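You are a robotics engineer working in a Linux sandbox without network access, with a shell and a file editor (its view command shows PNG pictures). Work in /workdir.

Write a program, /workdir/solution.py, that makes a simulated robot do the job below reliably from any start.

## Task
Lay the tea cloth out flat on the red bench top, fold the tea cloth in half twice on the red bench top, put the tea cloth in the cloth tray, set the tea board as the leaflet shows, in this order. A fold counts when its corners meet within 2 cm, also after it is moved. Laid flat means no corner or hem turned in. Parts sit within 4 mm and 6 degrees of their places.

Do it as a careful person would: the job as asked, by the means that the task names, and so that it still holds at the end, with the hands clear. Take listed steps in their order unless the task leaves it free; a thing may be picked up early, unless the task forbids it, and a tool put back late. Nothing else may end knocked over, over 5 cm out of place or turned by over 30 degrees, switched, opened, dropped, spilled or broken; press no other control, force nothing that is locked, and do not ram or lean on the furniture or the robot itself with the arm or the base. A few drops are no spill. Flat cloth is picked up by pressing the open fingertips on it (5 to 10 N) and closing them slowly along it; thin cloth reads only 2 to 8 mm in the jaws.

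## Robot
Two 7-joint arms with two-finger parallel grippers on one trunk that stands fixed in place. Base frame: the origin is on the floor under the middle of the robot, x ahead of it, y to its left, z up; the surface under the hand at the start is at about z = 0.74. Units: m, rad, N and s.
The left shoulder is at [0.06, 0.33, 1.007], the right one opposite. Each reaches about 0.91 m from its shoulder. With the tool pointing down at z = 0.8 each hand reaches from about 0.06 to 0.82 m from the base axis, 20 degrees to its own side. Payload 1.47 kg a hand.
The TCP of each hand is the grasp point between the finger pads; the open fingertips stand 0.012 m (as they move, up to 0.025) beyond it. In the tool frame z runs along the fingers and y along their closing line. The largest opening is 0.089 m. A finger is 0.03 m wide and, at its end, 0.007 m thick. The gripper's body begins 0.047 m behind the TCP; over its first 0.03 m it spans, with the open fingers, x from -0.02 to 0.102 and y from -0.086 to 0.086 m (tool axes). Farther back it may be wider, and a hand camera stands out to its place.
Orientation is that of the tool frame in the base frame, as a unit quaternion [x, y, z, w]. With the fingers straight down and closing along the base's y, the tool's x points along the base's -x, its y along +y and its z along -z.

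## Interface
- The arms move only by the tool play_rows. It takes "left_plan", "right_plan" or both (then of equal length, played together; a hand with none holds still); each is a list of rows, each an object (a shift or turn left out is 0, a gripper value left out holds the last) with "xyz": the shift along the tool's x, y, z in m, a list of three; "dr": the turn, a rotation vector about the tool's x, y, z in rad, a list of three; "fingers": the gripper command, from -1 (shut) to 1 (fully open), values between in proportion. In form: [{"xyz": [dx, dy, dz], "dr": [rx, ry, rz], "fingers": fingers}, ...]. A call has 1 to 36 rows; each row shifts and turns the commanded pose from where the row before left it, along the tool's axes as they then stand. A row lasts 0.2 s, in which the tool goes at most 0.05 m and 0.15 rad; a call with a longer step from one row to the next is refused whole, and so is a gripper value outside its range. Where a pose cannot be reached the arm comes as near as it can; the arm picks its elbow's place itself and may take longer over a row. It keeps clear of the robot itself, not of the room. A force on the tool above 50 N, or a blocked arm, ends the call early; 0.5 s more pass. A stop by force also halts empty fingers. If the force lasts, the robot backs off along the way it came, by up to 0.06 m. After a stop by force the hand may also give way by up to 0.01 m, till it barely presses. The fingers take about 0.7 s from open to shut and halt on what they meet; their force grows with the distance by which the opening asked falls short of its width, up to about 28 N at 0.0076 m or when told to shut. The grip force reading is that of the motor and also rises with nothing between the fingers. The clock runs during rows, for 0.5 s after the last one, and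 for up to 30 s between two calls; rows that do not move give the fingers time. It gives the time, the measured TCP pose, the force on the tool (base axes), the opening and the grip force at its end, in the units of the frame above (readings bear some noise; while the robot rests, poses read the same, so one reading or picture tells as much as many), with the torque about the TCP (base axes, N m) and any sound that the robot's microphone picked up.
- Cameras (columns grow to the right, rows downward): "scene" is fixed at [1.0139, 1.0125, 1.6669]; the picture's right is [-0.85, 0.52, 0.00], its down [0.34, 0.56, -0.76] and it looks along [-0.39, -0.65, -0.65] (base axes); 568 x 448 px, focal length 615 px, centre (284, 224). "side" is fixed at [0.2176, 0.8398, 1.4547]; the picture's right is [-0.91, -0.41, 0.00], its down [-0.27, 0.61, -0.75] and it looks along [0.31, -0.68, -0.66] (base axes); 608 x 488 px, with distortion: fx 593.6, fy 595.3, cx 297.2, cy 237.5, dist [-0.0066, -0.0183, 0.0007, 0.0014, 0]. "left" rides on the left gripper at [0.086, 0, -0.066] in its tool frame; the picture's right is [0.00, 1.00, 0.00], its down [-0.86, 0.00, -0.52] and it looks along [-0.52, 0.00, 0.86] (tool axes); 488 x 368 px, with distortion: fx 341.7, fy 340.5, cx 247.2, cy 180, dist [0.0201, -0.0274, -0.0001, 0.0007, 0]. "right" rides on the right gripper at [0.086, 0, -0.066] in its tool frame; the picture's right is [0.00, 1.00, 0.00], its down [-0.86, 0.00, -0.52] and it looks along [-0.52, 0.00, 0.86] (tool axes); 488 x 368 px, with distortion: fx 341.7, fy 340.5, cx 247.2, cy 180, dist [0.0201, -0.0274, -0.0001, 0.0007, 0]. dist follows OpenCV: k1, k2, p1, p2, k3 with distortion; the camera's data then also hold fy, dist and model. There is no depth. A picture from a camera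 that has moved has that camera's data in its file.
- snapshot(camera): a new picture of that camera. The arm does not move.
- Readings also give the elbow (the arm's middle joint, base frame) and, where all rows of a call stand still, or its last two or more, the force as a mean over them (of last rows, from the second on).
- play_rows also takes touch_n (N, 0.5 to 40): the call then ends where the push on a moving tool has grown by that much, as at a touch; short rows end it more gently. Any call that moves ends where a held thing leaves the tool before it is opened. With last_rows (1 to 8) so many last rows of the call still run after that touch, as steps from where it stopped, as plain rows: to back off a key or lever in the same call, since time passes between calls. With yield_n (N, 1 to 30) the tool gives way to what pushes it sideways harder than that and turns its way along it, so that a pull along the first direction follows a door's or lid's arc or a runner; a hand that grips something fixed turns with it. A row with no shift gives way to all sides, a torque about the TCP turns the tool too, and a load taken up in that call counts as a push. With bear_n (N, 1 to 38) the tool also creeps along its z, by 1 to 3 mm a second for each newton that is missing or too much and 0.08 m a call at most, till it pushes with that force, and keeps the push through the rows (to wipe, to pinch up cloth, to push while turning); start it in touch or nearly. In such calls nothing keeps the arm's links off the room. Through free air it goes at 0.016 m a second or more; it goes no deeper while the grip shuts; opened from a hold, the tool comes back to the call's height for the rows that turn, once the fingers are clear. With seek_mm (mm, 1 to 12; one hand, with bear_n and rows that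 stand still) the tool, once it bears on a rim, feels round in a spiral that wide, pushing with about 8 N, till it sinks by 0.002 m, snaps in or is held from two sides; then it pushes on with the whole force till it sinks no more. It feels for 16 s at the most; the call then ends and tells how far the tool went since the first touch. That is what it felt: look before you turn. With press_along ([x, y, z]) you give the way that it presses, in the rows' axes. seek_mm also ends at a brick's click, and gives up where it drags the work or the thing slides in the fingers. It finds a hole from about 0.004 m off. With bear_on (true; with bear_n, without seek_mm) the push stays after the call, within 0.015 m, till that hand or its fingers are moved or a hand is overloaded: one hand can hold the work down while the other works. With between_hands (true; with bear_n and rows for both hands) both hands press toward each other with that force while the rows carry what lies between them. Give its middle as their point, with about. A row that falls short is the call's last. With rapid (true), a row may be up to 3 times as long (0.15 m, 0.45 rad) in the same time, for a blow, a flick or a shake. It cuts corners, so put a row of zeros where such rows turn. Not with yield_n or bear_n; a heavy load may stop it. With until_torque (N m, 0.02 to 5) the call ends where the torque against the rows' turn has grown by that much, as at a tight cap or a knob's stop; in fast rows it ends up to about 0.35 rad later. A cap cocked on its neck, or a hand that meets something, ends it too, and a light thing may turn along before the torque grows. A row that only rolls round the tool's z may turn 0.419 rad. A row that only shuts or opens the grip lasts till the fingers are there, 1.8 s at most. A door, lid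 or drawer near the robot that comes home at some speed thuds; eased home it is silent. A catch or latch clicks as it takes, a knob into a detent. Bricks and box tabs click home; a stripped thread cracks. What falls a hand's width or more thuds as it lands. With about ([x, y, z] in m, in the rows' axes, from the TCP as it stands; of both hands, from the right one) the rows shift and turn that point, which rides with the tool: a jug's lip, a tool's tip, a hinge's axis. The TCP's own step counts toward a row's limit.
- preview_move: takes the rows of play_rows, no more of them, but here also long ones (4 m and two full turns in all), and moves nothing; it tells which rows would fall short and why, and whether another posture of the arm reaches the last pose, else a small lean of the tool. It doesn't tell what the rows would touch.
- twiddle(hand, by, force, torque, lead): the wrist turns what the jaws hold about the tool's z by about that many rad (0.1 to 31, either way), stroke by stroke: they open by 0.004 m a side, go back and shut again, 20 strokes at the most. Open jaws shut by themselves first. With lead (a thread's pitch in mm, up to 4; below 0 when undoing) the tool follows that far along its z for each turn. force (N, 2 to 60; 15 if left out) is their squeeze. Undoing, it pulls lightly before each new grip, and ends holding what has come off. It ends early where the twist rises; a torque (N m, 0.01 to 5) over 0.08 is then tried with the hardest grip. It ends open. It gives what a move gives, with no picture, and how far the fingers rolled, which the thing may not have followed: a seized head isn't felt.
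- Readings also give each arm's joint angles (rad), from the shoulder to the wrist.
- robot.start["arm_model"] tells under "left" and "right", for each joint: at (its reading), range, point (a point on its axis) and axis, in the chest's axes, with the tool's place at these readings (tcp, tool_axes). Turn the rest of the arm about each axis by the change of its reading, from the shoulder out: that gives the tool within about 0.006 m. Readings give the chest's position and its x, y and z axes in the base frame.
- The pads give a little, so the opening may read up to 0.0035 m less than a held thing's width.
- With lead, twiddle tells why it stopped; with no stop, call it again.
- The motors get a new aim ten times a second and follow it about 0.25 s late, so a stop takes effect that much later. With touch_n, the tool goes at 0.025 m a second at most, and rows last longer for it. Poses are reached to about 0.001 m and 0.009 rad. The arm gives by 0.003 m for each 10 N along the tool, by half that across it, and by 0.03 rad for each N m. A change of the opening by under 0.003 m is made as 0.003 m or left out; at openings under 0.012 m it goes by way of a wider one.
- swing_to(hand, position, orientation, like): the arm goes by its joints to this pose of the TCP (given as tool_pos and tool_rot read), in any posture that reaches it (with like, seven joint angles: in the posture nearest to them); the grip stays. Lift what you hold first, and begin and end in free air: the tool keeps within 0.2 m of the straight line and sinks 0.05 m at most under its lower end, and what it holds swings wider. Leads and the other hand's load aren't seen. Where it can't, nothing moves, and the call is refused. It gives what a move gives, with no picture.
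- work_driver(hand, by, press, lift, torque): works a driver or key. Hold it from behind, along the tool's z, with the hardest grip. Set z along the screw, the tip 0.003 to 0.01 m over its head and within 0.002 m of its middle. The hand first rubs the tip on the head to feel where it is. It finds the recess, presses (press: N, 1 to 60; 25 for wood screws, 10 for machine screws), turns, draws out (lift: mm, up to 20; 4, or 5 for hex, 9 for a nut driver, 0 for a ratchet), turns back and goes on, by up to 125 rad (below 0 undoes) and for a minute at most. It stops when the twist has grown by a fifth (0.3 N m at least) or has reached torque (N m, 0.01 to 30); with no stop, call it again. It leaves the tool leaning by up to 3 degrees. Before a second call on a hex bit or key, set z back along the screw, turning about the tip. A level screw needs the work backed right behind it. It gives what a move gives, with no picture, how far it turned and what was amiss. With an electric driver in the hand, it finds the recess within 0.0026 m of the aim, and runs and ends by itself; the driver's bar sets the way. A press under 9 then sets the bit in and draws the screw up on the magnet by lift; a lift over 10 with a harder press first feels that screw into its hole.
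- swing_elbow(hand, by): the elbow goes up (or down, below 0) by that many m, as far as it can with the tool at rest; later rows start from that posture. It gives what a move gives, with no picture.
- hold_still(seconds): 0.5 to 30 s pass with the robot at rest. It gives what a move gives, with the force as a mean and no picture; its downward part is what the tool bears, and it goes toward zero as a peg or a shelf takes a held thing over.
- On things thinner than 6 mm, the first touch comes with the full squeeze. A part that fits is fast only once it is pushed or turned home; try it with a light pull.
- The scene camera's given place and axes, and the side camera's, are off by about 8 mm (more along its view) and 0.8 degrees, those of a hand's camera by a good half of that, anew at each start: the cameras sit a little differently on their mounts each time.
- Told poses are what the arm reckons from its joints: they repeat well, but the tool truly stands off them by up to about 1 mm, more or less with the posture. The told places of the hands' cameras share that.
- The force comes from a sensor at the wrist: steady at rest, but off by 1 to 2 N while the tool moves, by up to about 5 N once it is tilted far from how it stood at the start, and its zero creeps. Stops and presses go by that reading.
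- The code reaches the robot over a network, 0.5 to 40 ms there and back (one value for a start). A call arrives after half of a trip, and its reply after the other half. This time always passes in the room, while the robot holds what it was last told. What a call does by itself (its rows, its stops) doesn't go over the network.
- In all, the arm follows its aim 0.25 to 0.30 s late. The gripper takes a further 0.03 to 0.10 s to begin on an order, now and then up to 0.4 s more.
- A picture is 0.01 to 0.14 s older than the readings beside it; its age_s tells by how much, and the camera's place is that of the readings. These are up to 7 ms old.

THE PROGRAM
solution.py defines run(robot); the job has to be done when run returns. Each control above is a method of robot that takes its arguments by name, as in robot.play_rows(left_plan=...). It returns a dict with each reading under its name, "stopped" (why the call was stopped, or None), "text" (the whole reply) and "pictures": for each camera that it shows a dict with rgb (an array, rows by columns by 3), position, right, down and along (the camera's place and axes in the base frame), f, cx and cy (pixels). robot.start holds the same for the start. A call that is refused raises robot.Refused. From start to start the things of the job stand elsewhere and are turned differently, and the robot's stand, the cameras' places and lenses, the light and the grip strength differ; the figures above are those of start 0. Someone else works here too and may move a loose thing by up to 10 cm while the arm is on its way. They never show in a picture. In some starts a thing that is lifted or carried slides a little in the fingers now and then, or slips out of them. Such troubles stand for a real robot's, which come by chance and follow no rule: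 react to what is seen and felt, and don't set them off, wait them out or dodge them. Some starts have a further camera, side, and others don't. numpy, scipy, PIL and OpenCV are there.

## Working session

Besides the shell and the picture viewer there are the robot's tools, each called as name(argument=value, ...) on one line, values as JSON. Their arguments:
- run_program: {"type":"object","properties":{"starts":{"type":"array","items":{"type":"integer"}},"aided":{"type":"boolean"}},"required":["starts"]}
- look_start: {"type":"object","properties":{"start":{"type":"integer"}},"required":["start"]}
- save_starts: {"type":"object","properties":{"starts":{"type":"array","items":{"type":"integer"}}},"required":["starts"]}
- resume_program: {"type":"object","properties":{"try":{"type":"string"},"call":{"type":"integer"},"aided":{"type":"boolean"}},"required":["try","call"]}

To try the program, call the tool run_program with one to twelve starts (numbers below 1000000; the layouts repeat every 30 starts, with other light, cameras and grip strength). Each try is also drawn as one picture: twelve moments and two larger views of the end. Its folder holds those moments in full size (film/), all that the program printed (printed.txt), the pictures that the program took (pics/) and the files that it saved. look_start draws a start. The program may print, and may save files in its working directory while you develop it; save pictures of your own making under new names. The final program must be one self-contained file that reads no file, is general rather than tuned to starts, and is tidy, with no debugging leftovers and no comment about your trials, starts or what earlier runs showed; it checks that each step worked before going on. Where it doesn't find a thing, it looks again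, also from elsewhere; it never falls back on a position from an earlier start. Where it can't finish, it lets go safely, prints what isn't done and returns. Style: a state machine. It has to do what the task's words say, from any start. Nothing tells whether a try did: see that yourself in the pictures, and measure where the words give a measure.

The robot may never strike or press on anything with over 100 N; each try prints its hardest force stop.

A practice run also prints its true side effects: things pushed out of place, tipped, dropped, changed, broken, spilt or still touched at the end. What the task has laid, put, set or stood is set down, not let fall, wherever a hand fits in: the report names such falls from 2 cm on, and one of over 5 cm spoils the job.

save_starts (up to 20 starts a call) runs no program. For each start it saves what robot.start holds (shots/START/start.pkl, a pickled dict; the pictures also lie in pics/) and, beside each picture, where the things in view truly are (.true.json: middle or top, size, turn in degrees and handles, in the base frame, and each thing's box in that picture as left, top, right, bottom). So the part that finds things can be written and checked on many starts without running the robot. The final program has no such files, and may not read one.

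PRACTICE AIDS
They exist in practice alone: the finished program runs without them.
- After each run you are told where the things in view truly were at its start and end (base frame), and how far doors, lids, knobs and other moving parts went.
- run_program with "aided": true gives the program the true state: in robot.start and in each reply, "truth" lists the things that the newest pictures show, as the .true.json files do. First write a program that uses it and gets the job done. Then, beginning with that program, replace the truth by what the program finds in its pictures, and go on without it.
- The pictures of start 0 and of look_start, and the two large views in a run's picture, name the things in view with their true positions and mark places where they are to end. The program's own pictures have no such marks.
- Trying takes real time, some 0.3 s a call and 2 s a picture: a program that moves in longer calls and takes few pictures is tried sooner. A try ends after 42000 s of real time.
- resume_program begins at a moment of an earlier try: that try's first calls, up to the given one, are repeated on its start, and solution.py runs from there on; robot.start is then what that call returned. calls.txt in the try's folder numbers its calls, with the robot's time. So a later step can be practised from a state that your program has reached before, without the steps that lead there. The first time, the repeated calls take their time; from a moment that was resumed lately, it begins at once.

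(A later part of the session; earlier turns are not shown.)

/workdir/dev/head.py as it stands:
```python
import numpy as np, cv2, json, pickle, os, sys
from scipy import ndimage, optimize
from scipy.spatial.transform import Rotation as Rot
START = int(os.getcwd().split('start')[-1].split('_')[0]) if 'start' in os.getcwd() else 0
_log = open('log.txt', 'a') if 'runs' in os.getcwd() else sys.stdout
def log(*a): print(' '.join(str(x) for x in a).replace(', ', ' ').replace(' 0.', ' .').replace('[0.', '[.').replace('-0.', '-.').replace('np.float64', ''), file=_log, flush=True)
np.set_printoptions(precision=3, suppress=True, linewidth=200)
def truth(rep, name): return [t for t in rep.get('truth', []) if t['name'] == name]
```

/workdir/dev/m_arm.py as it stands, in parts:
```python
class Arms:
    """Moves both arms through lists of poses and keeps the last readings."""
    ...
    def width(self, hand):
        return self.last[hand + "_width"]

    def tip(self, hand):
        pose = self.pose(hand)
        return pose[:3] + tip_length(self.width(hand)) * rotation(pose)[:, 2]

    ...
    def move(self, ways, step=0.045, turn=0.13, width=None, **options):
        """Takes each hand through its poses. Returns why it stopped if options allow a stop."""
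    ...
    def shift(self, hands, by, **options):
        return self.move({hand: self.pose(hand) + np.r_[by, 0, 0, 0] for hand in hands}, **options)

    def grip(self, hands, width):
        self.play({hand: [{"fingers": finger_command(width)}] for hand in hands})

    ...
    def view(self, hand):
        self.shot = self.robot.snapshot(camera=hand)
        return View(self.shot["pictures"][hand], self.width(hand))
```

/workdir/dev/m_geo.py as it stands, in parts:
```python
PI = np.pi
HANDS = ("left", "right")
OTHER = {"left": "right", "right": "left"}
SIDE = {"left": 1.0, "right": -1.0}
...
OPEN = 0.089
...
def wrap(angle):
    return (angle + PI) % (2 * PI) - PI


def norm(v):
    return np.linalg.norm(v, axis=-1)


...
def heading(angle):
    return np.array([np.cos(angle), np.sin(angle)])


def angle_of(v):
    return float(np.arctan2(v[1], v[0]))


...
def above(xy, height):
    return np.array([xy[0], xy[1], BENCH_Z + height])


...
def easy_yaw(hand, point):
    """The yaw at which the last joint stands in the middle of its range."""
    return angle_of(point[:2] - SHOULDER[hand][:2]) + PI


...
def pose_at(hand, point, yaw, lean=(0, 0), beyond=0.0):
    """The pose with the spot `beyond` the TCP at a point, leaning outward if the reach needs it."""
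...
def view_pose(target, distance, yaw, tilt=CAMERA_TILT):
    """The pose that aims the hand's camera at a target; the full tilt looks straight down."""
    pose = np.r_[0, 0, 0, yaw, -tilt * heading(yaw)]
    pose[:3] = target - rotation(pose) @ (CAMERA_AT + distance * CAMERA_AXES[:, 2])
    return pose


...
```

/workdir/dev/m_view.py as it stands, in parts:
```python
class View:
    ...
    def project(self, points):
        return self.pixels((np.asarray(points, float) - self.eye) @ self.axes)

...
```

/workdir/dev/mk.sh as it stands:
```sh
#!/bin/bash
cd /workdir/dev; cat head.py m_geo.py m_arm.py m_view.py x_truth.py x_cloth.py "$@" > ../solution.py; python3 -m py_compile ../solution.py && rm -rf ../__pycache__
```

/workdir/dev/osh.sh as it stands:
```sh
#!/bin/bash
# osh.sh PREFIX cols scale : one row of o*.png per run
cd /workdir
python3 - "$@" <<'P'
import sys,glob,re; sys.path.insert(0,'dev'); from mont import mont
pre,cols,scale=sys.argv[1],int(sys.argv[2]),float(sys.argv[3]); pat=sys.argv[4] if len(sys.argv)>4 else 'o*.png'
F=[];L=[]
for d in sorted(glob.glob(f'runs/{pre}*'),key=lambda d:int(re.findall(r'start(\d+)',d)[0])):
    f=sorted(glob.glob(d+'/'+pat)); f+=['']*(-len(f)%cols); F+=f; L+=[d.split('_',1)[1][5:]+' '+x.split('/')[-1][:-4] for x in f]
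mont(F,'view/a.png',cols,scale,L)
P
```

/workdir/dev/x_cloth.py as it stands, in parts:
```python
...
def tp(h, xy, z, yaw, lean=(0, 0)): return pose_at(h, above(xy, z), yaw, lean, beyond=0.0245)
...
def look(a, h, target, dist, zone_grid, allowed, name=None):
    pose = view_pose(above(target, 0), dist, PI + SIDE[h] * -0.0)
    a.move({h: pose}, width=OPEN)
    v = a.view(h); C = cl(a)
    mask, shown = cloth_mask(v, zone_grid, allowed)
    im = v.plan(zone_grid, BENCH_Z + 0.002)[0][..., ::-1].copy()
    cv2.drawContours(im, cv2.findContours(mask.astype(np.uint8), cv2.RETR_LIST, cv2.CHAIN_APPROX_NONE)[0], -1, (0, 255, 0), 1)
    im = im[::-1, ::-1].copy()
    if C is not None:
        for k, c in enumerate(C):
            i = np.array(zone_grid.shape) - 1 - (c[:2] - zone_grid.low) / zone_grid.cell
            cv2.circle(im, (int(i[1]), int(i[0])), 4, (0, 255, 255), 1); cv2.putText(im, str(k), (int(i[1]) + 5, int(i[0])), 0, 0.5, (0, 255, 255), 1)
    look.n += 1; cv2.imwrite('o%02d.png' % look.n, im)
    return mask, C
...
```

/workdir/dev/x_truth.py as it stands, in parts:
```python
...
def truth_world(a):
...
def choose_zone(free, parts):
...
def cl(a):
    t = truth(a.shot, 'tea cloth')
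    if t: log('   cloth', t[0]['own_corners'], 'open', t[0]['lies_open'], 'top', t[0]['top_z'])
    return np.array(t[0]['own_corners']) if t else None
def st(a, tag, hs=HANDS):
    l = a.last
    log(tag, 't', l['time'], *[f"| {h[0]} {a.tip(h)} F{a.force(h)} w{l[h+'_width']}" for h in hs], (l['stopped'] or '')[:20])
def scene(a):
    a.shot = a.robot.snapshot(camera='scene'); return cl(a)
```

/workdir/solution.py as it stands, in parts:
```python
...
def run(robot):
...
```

```bash
cd /workdir; for d in runs/012_start{8,14,18,54,58}; do echo == $d; grep -v -E "^(leaflet|move|   w)" $d/log.txt | cut -c1-230; done; dev/osh.sh 012 4 1.0
```

```text
== runs/012_start8
zone [ .48  -.025] .21
   cloth [[.471 .122 .746] [.45 .027 .741] [.454 -.044 .741] [.579 .053 .741]] open .21 top .801
tip [.435 .1  ] [ .71  -.705]
pinch t 45.9 | l [.493 .044 .748] F[-2.6  1.5 10.8] w0.0076 
held t 47.9 | l [.492 .043 .768] F[ .1 -.1 -.1] w0.0061 
   cloth [[.666 -.037 1.113] [.655 -.06 .942] [.642 -.128 1.01] [.689 -.018 1.045]] open .13 top 1.151
   cloth [[.315 .153 .769] [.467 .058 .742] [.397 .028 .746] [.402 .155 .741]] open .23 top .802
tip [.462 .062] [-.945  .327] .15920690306548868
SHORT right [.416 .078 .806 4.38  .    .   ] [ .418  .033  .97  -2.328  .198  .002] [.033 .056 .827 2.028 -.23 .958 .166]
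== runs/012_start14
zone [.49 .  ] .21
   cloth [[.524 .139 .746] [.523 .045 .741] [.541 -.043 .741] [.64 .071 .742]] open .22 top .798
tip [.493 .117] [ .833 -.554]
pinch t 57.5 | l [.56  .074 .748] F[-2.   1.6  9.3] w0.0044 
held t 58.6 | l [.559 .074 .768] F[.1 .1 .2] w0.0039 
   cloth [[.677 -.019 1.11] [.681 -.08 .885] [.724 -.075 .891] [.695 .01 1.048]] open .11 top 1.151
   cloth [[.328 .17 .76] [.489 .023 .741] [.532 .041 .743] [.403 .141 .741]] open .32 top .805
tip [.532 .048] [-.86   .511] .22988993705549393
pinch t 76.8 | r [.469 .089 .742] F[ 1.8 -1.7  8.8] w0.0037 
held t 77.9 | r [.465 .087 .761] F[ .2 -.3 -.2] w0.0037 
stretch .172 t 84.2 | l [.621 .086 1.06 ] F[-.4 -1.1  .1] w0.0039 | r [ .619 -.086  1.062] F[ .6  .9 -.2] w0.0032 stopped in row 4 (le
   cloth [[.637 .11 1.024] [.58 -.082 1.042] [.606 -.09 1.021] [.642 .054 .973]] open .21 top 1.072
unpinch t 92.6 | l [.321 .103 .743] F[-.8  .9  4.5] w0.0607 
   cloth [[.342 .126 .741] [.301 -.083 .768] [.327 -.093 .748] [.382 .036 .742]] open .27 top .791
tip [.407 .059] [-.984 -.177] .15847504319851866
pinch t 108.8 | l [.342 .048 .743] F[19.2  7.   9.6] w0.0039 
SHORT left [ .343  .048  .792  1.825 -.028  .004] [ .334  .056  .778  1.839 -.063  .056] [.349 .164 .424 2.473 -.11 .604 -.438]
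== runs/012_start18
zone [ .535 -.035] .155
   cloth [[.606 -.007 .745] [.605 -.104 .741] [.617 -.183 .741] [.734 -.077 .741]] open .24 top .803
tip [ .574 -.021] [ .753 -.658]
pinch t 44.7 | l [ .634 -.074  .745] F[-2.3  1.5 10.5] w0.0056 
held t 45.8 | l [ .632 -.073  .762] F[-.4  .  -.3] w0.0056 
   cloth [[.776 -.083 1.088] [.724 -.144 .893] [.842 -.085 .854] [.759 -.074 1.01]] open .13 top 1.136
   cloth [[.426 .114 .741] [.533 -.041 .741] [.662 .059 .741] [.516 .111 .741]] open .41 top .788
tip [.663 .022] [-.989  .145] .25660524227914017
pinch t 65.0 | r [.59  .033 .744] F[ 1.9 -.4  9.6] w0.0048 
held t 66.1 | r [.587 .032 .761] F[-.2  .2  . ] w0.0033 
stretch .183 t 73.0 | l [.719 .057 1.06 ] F[-.3 -1.5  .1] w0.0052 | r [ .721 -.126  1.059] F[-.1  1.9 -.1] w0.0033 stopped in row 4 (ri
   cloth [[.722 .07 1.009] [.711 -.1 .889] [.698 -.141 1.022] [.728 .044 .928]] open .18 top 1.061
unpinch t 81.6 | l [.42  .073 .744] F[-.2 -.6  4.4] w0.0607 
   cloth [[.398 .104 .756] [.511 -.078 .741] [.433 -.143 .744] [.528 .027 .741]] open .31 top .784
tip [.556 .021] [-.991 -.133] .18565654504201112
pinch t 97.4 | l [.482 .009 .742] F[ 2.3 -.2  8.1] w0.0033 
held t 98.5 | l [.48  .01  .761] F[ .1 -.2 -.3] w0.0033 
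stretch .123 t 105.4 | l [.714 .026 1.059] F[-.3 -4.  -.2] w0.0033 | r [ .718 -.097  1.061] F[.1 4.  . ] w0.003 stopped in row 2 (ri
   cloth [[.653 -.027 .912] [.737 .006 .968] [.704 -.11 1.009] [.698 .02 1.008]] open .14 top 1.06
unpinch t 116.1 | l [.418 .044 .758] F[-.1 -.2  .1] w0.0599 | r [ .421 -.114  .743] F[-.2  .6  4. ] w0.0607 
   cloth [[.471 -.033 .741] [.482 -.013 .741] [.447 -.139 .741] [.44 .051 .741]] open .2 top .792
== runs/012_start54
zone [.49  .055] .21
   cloth [[.572 .166 .745] [.509 .107 .742] [.489 .039 .751] [.618 .04 .741]] open .25 top .796
tip [.57  .163] [-.335 -.942]
pinch t 46.5 | l [.546 .09  .747] F[.7 2.3 9.7] w0.0048 
held t 48.5 | l [.543 .088 .766] F[ .2  .4 -.6] w0.0044 
   cloth [[.649 .01 1.1] [.662 -.049 .982] [.697 -.035 1.018] [.699 .071 1.047]] open .13 top 1.152
   cloth [[.29 .203 .762] [.385 .099 .748] [.421 .132 .761] [.389 .221 .742]] open .21 top .804
tip [.424 .138] [-.76  .65] .1199942781890311
SHORT right [.387 .169 .806 4.005 .    .   ] [ .408  .095  1.013 -2.718  .279  .002] [-.045 .248 1.122 1.806 -.517 1.129 .827]
== runs/012_start58
zone [.49 .  ] .21
   cloth [[.577 .195 .743] [.512 .129 .741] [.49 .04 .741] [.669 .096 .741]] open .25 top .8
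tip [.577 .198] [-.457 -.889]
pinch t 74.2 | l [.546 .129 .746] F[.5 2.2 9. ] w0.0084 
held t 75.3 | l [.543 .128 .766] F[ .1 -.2 -.2] w0.0073 
   cloth [[.655 -.062 1.103] [.662 -.096 .97] [.689 -.09 1.001] [.68 .021 1.032]] open .12 top 1.16
   cloth [[.299 .131 .759] [.398 .043 .741] [.428 .065 .741] [.387 .185 .741]] open .2 top .81
tip [.438 .069] [-.771  .637] .13685227949876996
SHORT right [.4   .1   .806 4.022 .    .   ] [ .414  .043  .995 -2.653  .24  -.   ] [.129 .024 .757 1.99 -.241 .993 .513][ WARN:0@0.017] global loadsave.cpp:275 findDecoder imread_(''): can't open/read file: check file path/integrity
[ WARN:0@0.017] global loadsave.cpp:275 findDecoder imread_(''): can't open/read file: check file path/integrity
[ WARN:0@0.027] global loadsave.cpp:275 findDecoder imread_(''): can't open/read file: check file path/integrity
[ WARN:0@0.046] global loadsave.cpp:275 findDecoder imread_(''): can't open/read file: check file path/integrity
[ WARN:0@0.047] global loadsave.cpp:275 findDecoder imread_(''): can't open/read file: check file path/integrity
[ WARN:0@0.053] global loadsave.cpp:275 findDecoder imread_(''): can't open/read file: check file path/integrity
[ WARN:0@0.053] global loadsave.cpp:275 findDecoder imread_(''): can't open/read file: check file path/integrity
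```

View /workdir/view/a.png

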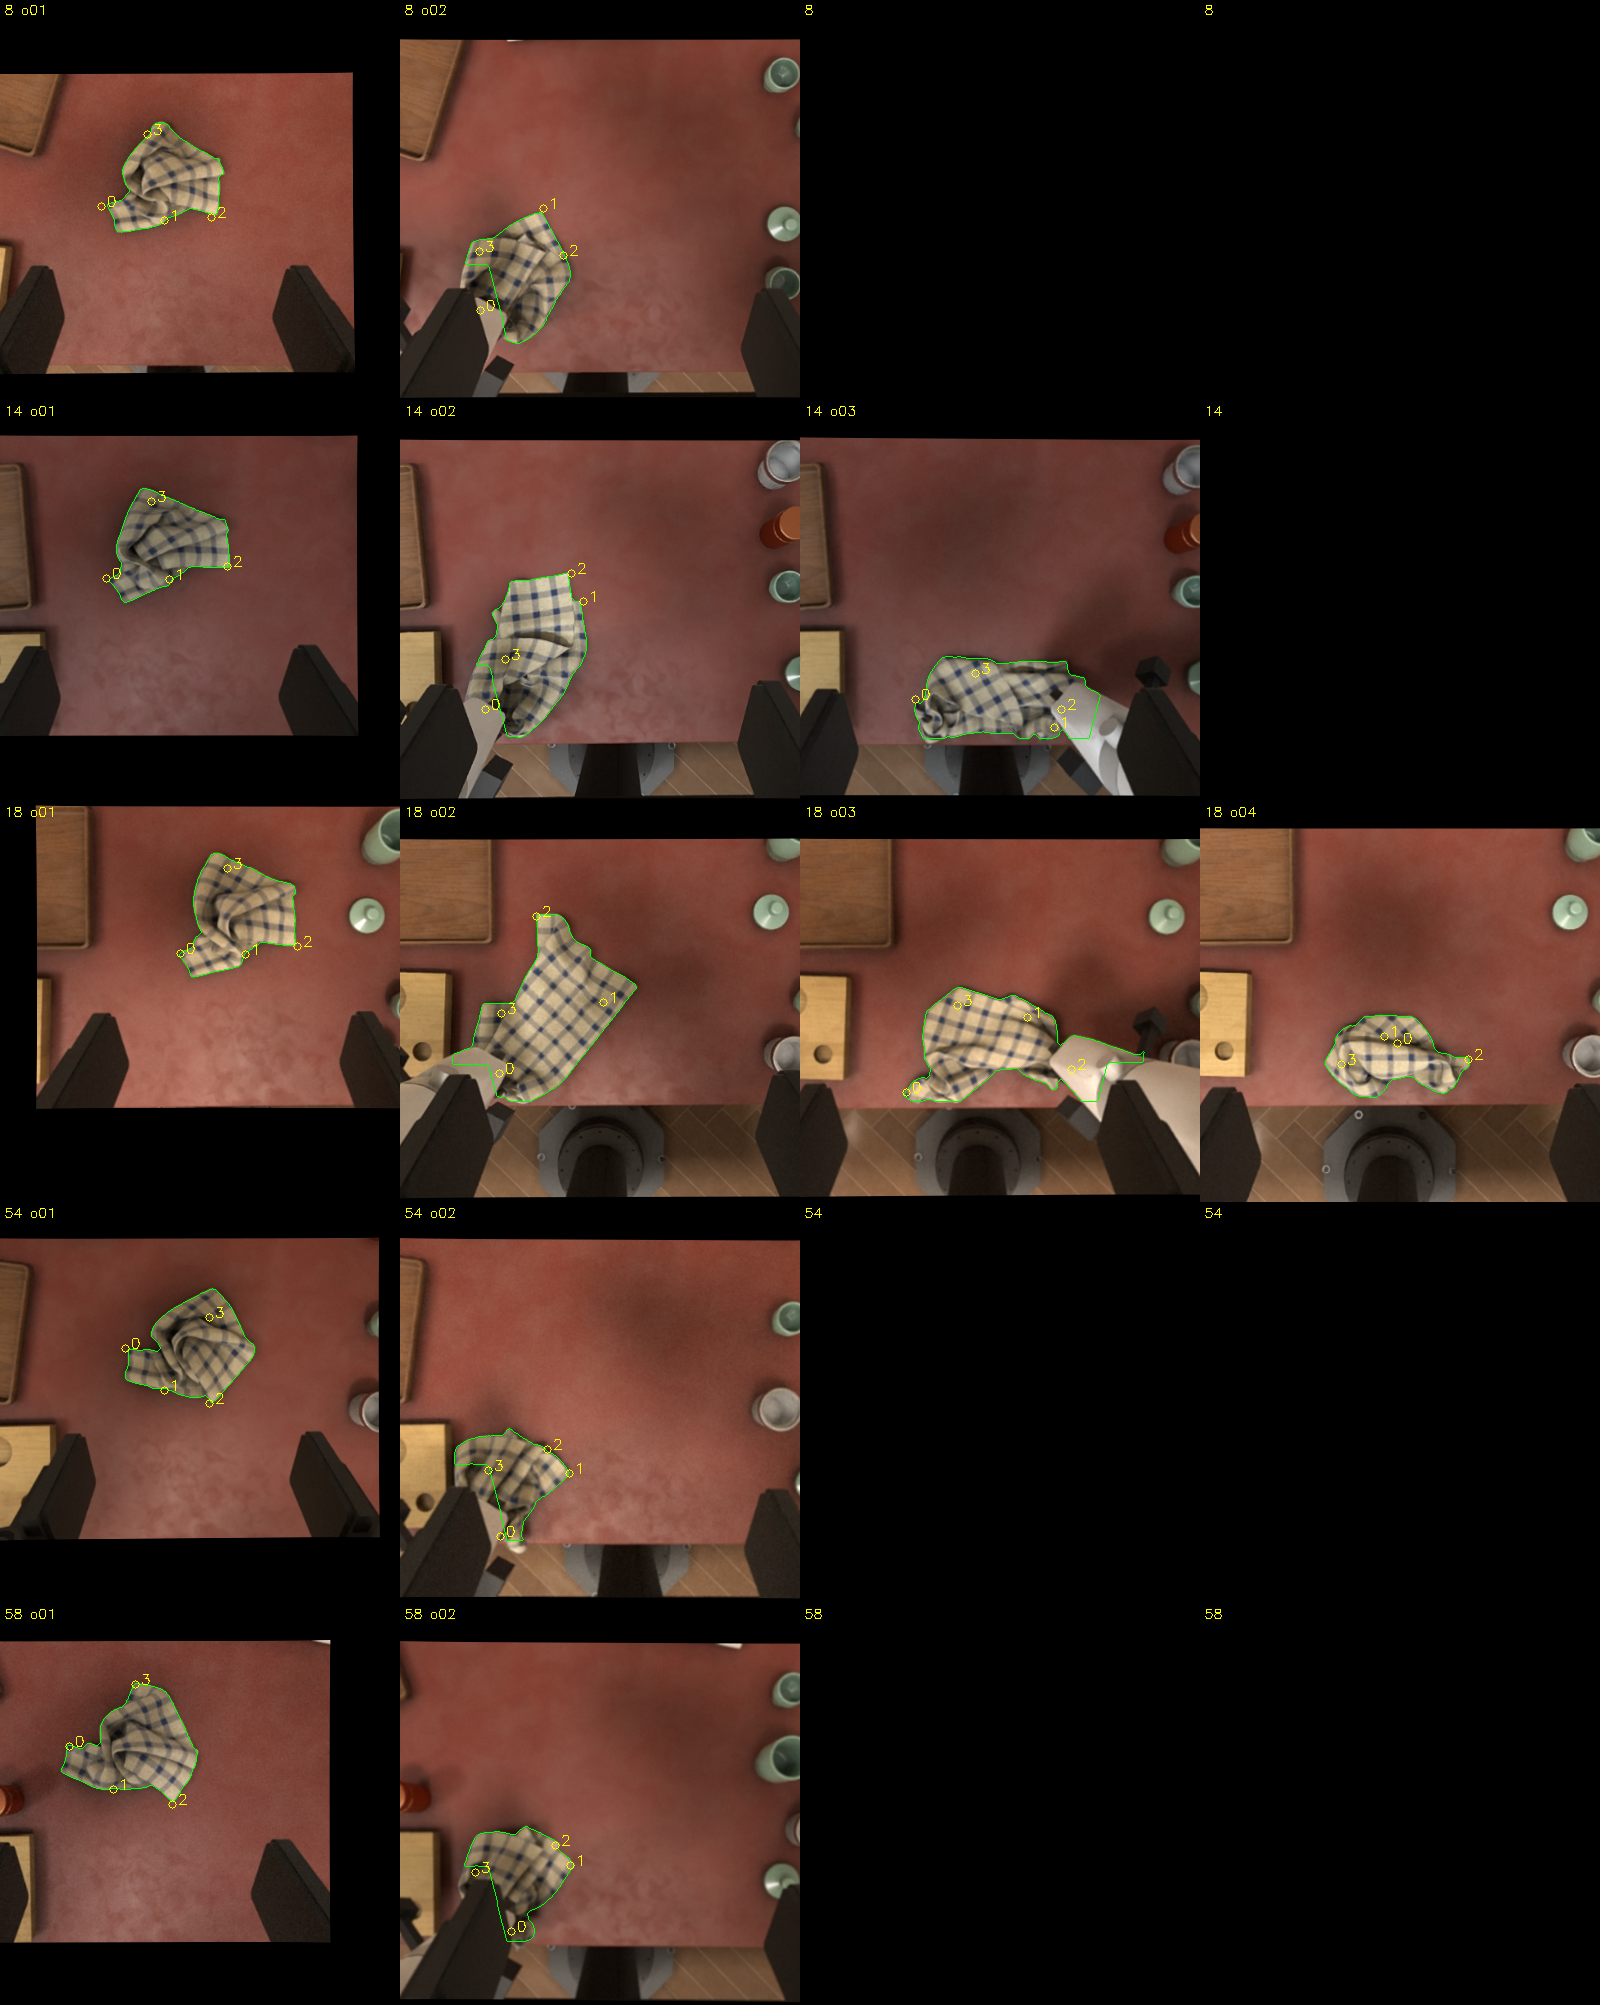

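```bash
cd /workdir
cat runs/012_start4/log.txt | cut -c1-200; cat runs/012_start4/calls.txt | tr '\n' ';'; grep -h -E "^(move|   w|leaflet)" runs/012_start{8,14,18,54,58}/log.txt | cut -c1-160 | paste - - | head -30
```

```text
leaflet []
zone [ .475 -.14 ] .21
move cup [ .608 -.369] right [ .61  -.405]
   w .0425
move caddy [ .265 -.307] right [ .3   -.405]
1 3.3 s swing_to;2 7.1 s swing_to;3 9.2 s play_rows;4 9.2 s snapshot;5 9.2 s snapshot;6 11.5 s play_rows;7 14.3 s play_rows;8 15.9 s play_rows;9 17.7 s play_rows;10 18.6 s play_rows;11 19.7 s play_rows;12 23.1 s play_rows;13 24.7 s play_rows;14 25.9 s play_rows;leaflet [{'name': 'leaflet' 'centre': [.841 -.09 .873] 'size': [.42 .193 .265] 'yaw': -84.0 'tilt': 0 'foot_top_z': [.74 1.005]}]	move cup [ .66  -.232] right [ .66 -.29]
   w .0425	move cup [ .463 -.182] right [ .365 -.29 ]
   w .0436	move pot [ .374 -.094] right [ .41  -.375]
   w .0576	leaflet []
move cup [ .403 -.206] right [ .495 -.35 ]	   w .0416
move strainer [ .677 -.164] right [ .675 -.265]	   w .0564
move caddy [ .507 -.144] right [ .585 -.265]	   w .0437
move cup [ .363 -.001] right [ .335 -.37 ]	   w .0432
leaflet []	move cup [ .453 -.191] right [ .455 -.385]
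   w .0437	move caddy [ .434 -.11 ] right [ .595 -.38 ]
   w .044	leaflet []
move cup [.357 .045] right [ .45  -.275]	   w .0416
move cup [.332 .196] left [.33 .58]	   w .0436
leaflet []	move lid [ .394 -.203] right [ .375 -.265]
   w .0504	move cup [ .65  -.141] right [ .65  -.265]
   w .0427	move cup [ .463 -.113] right [ .53 -.33]
   w .043	move cup [ .349 -.052] right [ .45 -.38]
   w .0427	move caddy [.358 .108] left [.495 .28 ]
   w .0437	
```

View /workdir/runs/012_start4/film.png

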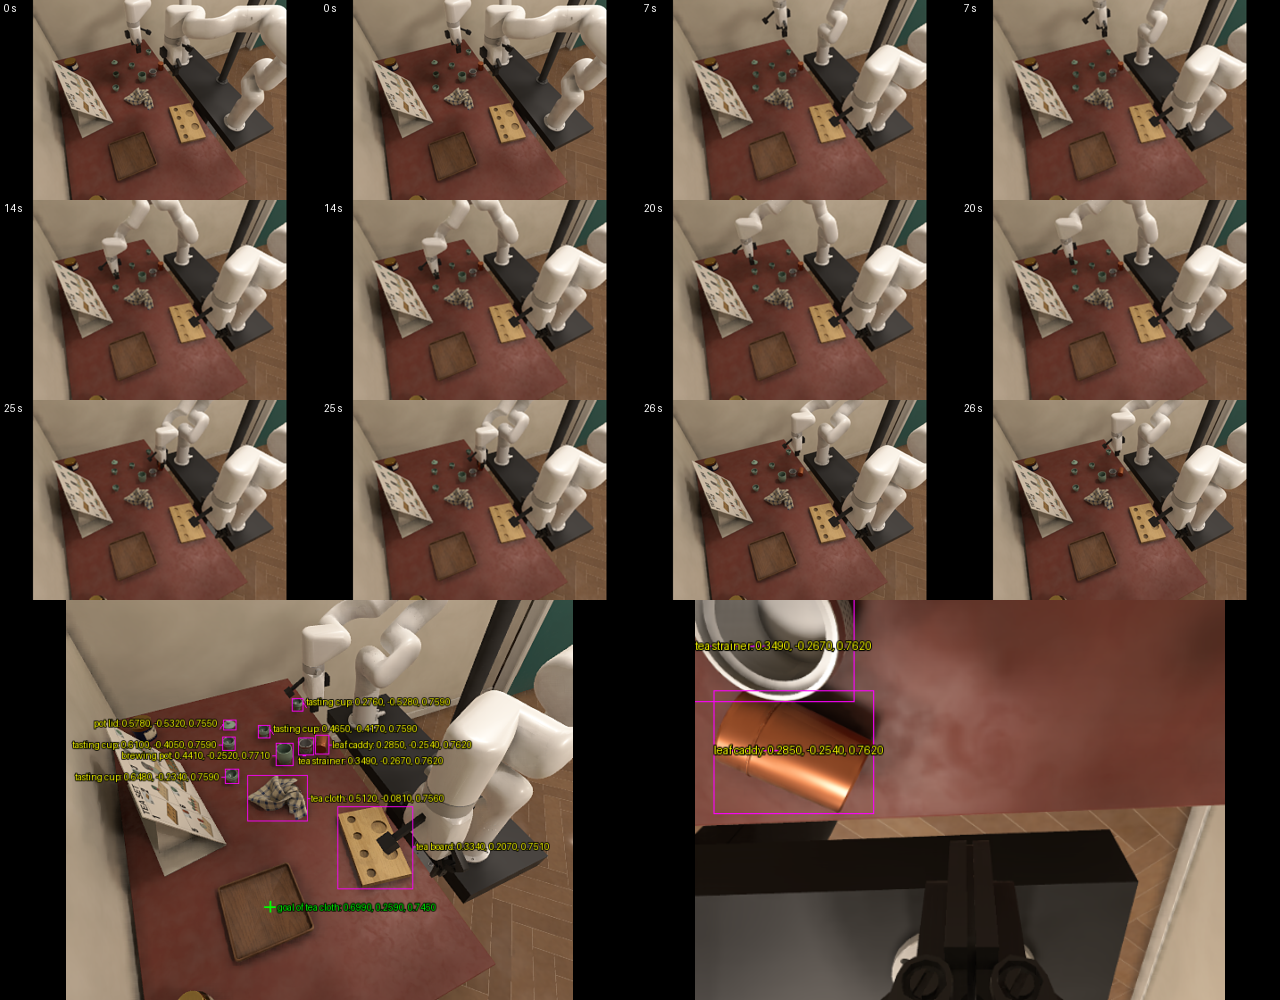

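```bash
cd /workdir
cat >> dev/x_cloth.py <<'E'
def run(robot):
    try: go(robot)
    except Exception:
        import traceback; log(traceback.format_exc()[-500:])
def js(a): log('    q', a.last['left_joint angles'], a.last['right_joint angles'])
def wait(a, s): a.last = a.robot.hold_still(seconds=s)
def side_pose(g, point, u, pitch=0.3, beyond=0.0):
    return pose_at(g, point, angle_of(u), np.array(u) * (PI / 2 - pitch), beyond)
E
cat > dev/e8.py <<'E'
def go(robot):
    a = Arms(robot)
    W, free, room, parts = truth_world(a)
    zone, half = choose_zone(free, parts); half = min(half, 0.21)
    heap = np.array(truth(W, 'tea cloth')[0]['centre'][:2])
    h = 'left'; V = START // 30
    p = heap + 0.02 * heading(START * 1.3)
    a.move({h: [tp(h, p, z, PI) for z in (0.12, 0.075)]}, width=0.04)
    a.move({h: tp(h, p, 0.018, PI)}, step=0.005, touch_n=2)
    a.grip([h], 0); st(a, 'ridge', [h])
    a.move({h: tp(h, p, 0.38, PI)})
    for cycle in range(2):
        g = OTHER[h]; s = SIDE[g]
        u = heading(-s * (PI / 2 - 0.3)); yaw = angle_of(-u) 
        hang = lambda z, yaw=yaw: tp(h, zone, z, yaw)
        a.move({h: hang(0.45), g: view_pose(above(zone, 0.2), 0.38, angle_of(u), -0.5)}); a.grip([g], OPEN); wait(a, 1.5); js(a)
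        a.view(g); C = cl(a); L = a.tip(h)[2] - C[:, 2].min(); log('L', L, 'dists', norm(C - a.tip(h)))
        if L > 0.36: break
        a.move({h: hang(L + 0.13)}); wait(a, 1.5)
        a.view(g); C = cl(a); c = C[np.argmin(C[:, 2])] + [0, 0, 0.012]
        u3 = np.r_[u, 0]
        a.move({g: [side_pose(g, c - 0.14 * u3, u), side_pose(g, c - 0.06 * u3, u)]}, width=0.07); js(a)
        a.move({g: side_pose(g, c, u)}, step=0.02); a.view(g); cl(a)
        a.grip([g], 0); st(a, 'air'); a.view(g)
        if a.width(g) < 0.0005: return
        span = max(0.75 * L, 0.12)
        a.move({k: tp(k, zone + [0, SIDE[k] * span / 2], 0.40, -SIDE[k] * PI / 2, [0, -SIDE[k] * 0.45]) for k in HANDS}, step=0.03); scene(a); st(a, 'both')
        a.grip([h], OPEN); a.shift([h], [0, SIDE[h] * 0.15, 0.03])
        h = g
    g = OTHER[h]; s = SIDE[g]; u = heading(-s * (PI / 2 - 0.3))
    y0 = easy_yaw(h, zone)
    a.move({h: tp(h, zone, 0.45, y0 - SIDE[h] * 1.2), g: view_pose(above(zone, 0.16), 0.38, angle_of(u), -0.5)}); js(a)
    for k in range(6):
        yaw = y0 + SIDE[h] * (-1.2 + 0.55 * k)
        a.move({h: tp(h, zone, 0.45, yaw)}, turn=0.1); wait(a, 1.0)
        v = a.view(g); C = np.array(truth(a.shot, 'tea cloth')[0]['own_corners']); D = C - a.tip(h)
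        log('turn', k, 'r', norm(D[:, :2]), 'az', wrap(np.arctan2(D[:, 1], D[:, 0]) - yaw), 'z', D[:, 2], 'd', norm(D))
        im = v.rgb[..., ::-1].copy()
        for i, q in enumerate(v.project(C).astype(int)): cv2.circle(im, tuple(q), 4, (0, 255, 255), 1); cv2.putText(im, str(i), tuple(q + 5), 0, 0.5, (0, 255, 255), 1)
        cv2.imwrite('o%02d.png' % k, im)
    scene(a)
E
dev/mk.sh e8.py; sed -i "s/f+=\[''\]/f+=['']/; s/^mont(F,/import numpy as np; F=[f if f else np.zeros((9,9,3),np.uint8) for f in F]\nmont(F,/" dev/osh.sh
```

```text
(no output)
```

run_program(starts=[8,14,18,54], aided=true)

```text
start 8: the program ran to its end; ended at 83 s after 58 calls; force stops 0; side effects: tc cloth is still touched; picture: runs/013_start8/film.png
truly, at the start (base frame, m): tea cloth middle [0.501, 0.036, 0.759], its own corners [[0.471, 0.122, 0.746], [0.45, 0.027, 0.741], [0.454, -0.044, 0.741], [0.579, 0.053, 0.741]], 21% lying open; red bench top top [0.625, 0.03, 0.74], turned -90.0 degrees; tray top [0.669, 0.295, 0.745], turned -107.0 degrees; tea board middle [0.349, 0.399, 0.751], turned -97.0 degrees; brewing pot middle [0.374, -0.094, 0.771], turned 120.0 degrees; leaf caddy middle [0.332, -0.394, 0.772], turned 180.0 degrees; tasting cup middle [0.463, -0.182, 0.759], turned -103.0 degrees; tasting cup middle [0.66, -0.232, 0.759], turned 76.0 degrees; tasting cup middle [0.59, -0.337, 0.759], turned 146.0 degrees; tasting cup middle [0.279, -0.298, 0.759], turned 82.0 degrees; tea strainer middle [0.574, -0.449, 0.762], turned 20.0 degrees; pot lid middle [0.448, -0.303, 0.755], turned -93.0 degrees; cloth tray middle [0.669, 0.295, 0.749], turned -107.0 degrees; leaflet middle [0.841, -0.09, 0.873], turned -84.0 degrees
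truly, at the end (base frame, m): tea cloth middle [0.463, -0.052, 1.033], its own corners [[0.412, -0.066, 0.843], [0.484, 0.021, 0.987], [0.483, -0.02, 1.208], [0.413, -0.04, 0.959]], 11% lying open; red bench top top [0.625, 0.03, 0.74], turned -90.0 degrees; tray top [0.669, 0.295, 0.745], turned -107.0 degrees; tea board middle [0.349, 0.399, 0.751], turned -97.0 degrees; brewing pot middle [0.374, -0.094, 0.771], turned 120.0 degrees; leaf caddy middle [0.332, -0.394, 0.772], turned 180.0 degrees; tasting cup middle [0.463, -0.182, 0.759], turned -103.0 degrees; tasting cup middle [0.66, -0.232, 0.759], turned 76.0 degrees; tasting cup middle [0.59, -0.337, 0.759], turned 146.0 degrees; tasting cup middle [0.279, -0.298, 0.759], turned 82.0 degrees; tea strainer middle [0.574, -0.449, 0.762], turned 20.0 degrees; pot lid middle [0.448, -0.303, 0.755], turned -93.0 degrees

start 14: the program ran to its end; ended at 86 s after 62 calls; force stops 0; side effects: tc cloth is still touched; picture: runs/013_start14/film.png
truly, at the start (base frame, m): tea cloth middle [0.569, 0.057, 0.759], its own corners [[0.524, 0.139, 0.746], [0.523, 0.045, 0.741], [0.541, -0.043, 0.741], [0.64, 0.071, 0.742]], 22% lying open; red bench top top [0.675, 0.08, 0.74], turned -90.0 degrees; tray top [0.577, 0.357, 0.745], turned -85.0 degrees; tea board middle [0.371, 0.356, 0.751], turned -89.0 degrees; brewing pot middle [0.425, -0.395, 0.771], turned 86.0 degrees; leaf caddy middle [0.507, -0.144, 0.772], turned 62.0 degrees; tasting cup middle [0.363, -0.001, 0.759], turned 176.0 degrees; tasting cup middle [0.504, -0.27, 0.759], turned -63.0 degrees; tasting cup middle [0.403, -0.206, 0.759], turned -165.0 degrees; tasting cup middle [0.58, -0.346, 0.759], turned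 -46.0 degrees; tea strainer middle [0.677, -0.164, 0.762], turned 114.0 degrees; pot lid middle [0.378, -0.302, 0.755], turned 66.0 degrees; cloth tray middle [0.577, 0.357, 0.749], turned -85.0 degrees
truly, at the end (base frame, m): tea cloth middle [0.468, -0.017, 1.032], its own corners [[0.484, -0.011, 0.839], [0.515, -0.022, 0.959], [0.493, 0.006, 1.213], [0.508, -0.022, 0.985]], 9% lying open; red bench top top [0.675, 0.08, 0.74], turned -90.0 degrees; tray top [0.577, 0.357, 0.745], turned -85.0 degrees; tea board middle [0.371, 0.356, 0.751], turned -89.0 degrees; brewing pot middle [0.425, -0.395, 0.771], turned 86.0 degrees; leaf caddy middle [0.507, -0.144, 0.772], turned 62.0 degrees; tasting cup middle [0.363, -0.001, 0.759], turned 176.0 degrees; tasting cup middle [0.504, -0.27, 0.759], turned -63.0 degrees; tasting cup middle [0.403, -0.206, 0.759], turned -165.0 degrees; tasting cup middle [0.58, -0.346, 0.759], turned -46.0 degrees; tea strainer middle [0.677, -0.164, 0.762], turned 114.0 degrees; pot lid middle [0.378, -0.302, 0.755], turned 66.0 degrees

start 18: the program ran to its end; ended at 89 s after 62 calls; force stops 0; side effects: tc cloth is still touched; picture: runs/013_start18/film.png
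truly, at the start (base frame, m): tea cloth middle [0.653, -0.095, 0.758], its own corners [[0.606, -0.007, 0.745], [0.605, -0.104, 0.741], [0.617, -0.183, 0.741], [0.734, -0.077, 0.741]], 24% lying open; red bench top top [0.775, -0.12, 0.74], turned -90.0 degrees; tray top [0.72, 0.224, 0.745], turned -90.0 degrees; tea board middle [0.502, 0.312, 0.751], turned -92.0 degrees; brewing pot middle [0.762, -0.308, 0.771], turned -55.0 degrees; leaf caddy middle [0.434, -0.11, 0.772], turned -61.0 degrees; tasting cup middle [0.676, -0.392, 0.759], turned -34.0 degrees; tasting cup middle [0.453, -0.191, 0.759], turned -135.0 degrees; tasting cup middle [0.584, -0.52, 0.759], turned -33.0 degrees; tasting cup middle [0.528, -0.336, 0.759], turned 133.0 degrees; tea strainer middle [0.451, -0.302, 0.762], turned -5.0 degrees; pot lid middle [0.66, -0.287, 0.755], turned 129.0 degrees; cloth tray middle [0.72, 0.224, 0.749], turned -90.0 degrees
truly, at the end (base frame, m): tea cloth middle [0.519, -0.064, 1.034], its own corners [[0.564, -0.079, 0.843], [0.503, -0.107, 0.957], [0.536, -0.025, 1.213], [0.496, 0.002, 0.985]], 11% lying open; red bench top top [0.775, -0.12, 0.74], turned -90.0 degrees; tray top [0.72, 0.224, 0.745], turned -90.0 degrees; tea board middle [0.502, 0.312, 0.751], turned -92.0 degrees; brewing pot middle [0.762, -0.308, 0.771], turned -55.0 degrees; leaf caddy middle [0.434, -0.11, 0.772], turned -61.0 degrees; tasting cup middle [0.676, -0.392, 0.759], turned -34.0 degrees; tasting cup middle [0.453, -0.191, 0.759], turned -135.0 degrees; tasting cup middle [0.584, -0.52, 0.759], turned -33.0 degrees; tasting cup middle [0.528, -0.336, 0.759], turned 133.0 degrees; tea strainer middle [0.451, -0.302, 0.762], turned -5.0 degrees; pot lid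 middle [0.66, -0.287, 0.755], turned 129.0 degrees

start 54: the program ran to its end; ended at 85 s after 62 calls; force stops 0; side effects: tc cloth is still touched; picture: runs/013_start54/film.png
truly, at the start (base frame, m): tea cloth middle [0.564, 0.074, 0.756], its own corners [[0.572, 0.166, 0.745], [0.509, 0.107, 0.742], [0.489, 0.039, 0.751], [0.618, 0.04, 0.741]], 25% lying open; red bench top top [0.675, 0.08, 0.74], turned -90.0 degrees; tray top [0.604, 0.427, 0.745], turned -98.0 degrees; tea board middle [0.38, 0.402, 0.751], turned -89.0 degrees; brewing pot middle [0.358, -0.353, 0.771], turned -105.0 degrees; leaf caddy middle [0.76, -0.22, 0.772], turned 23.0 degrees; tasting cup middle [0.332, 0.196, 0.759], turned 97.0 degrees; tasting cup middle [0.605, -0.215, 0.759], turned 14.0 degrees; tasting cup middle [0.357, 0.045, 0.759], turned -95.0 degrees; tasting cup middle [0.635, -0.443, 0.759], turned -17.0 degrees; tea strainer middle [0.478, -0.196, 0.762], turned -110.0 degrees; pot lid middle [0.369, -0.26, 0.755], turned 165.0 degrees; cloth tray middle [0.604, 0.427, 0.749], turned -98.0 degrees
truly, at the end (base frame, m): tea cloth middle [0.479, 0.032, 1.05], its own corners [[0.477, 0.072, 0.983], [0.496, -0.008, 0.864], [0.436, 0.027, 0.973], [0.495, 0.063, 1.205]], 14% lying open; red bench top top [0.675, 0.08, 0.74], turned -90.0 degrees; tray top [0.604, 0.427, 0.745], turned -98.0 degrees; tea board middle [0.38, 0.402, 0.751], turned -89.0 degrees; brewing pot middle [0.358, -0.353, 0.771], turned -105.0 degrees; leaf caddy middle [0.76, -0.22, 0.772], turned 23.0 degrees; tasting cup middle [0.332, 0.196, 0.759], turned 97.0 degrees; tasting cup middle [0.605, -0.215, 0.759], turned 14.0 degrees; tasting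 cup middle [0.357, 0.045, 0.759], turned -95.0 degrees; tasting cup middle [0.635, -0.443, 0.759], turned -17.0 degrees; tea strainer middle [0.478, -0.196, 0.762], turned -110.0 degrees; pot lid middle [0.369, -0.26, 0.755], turned 165.0 degrees
```

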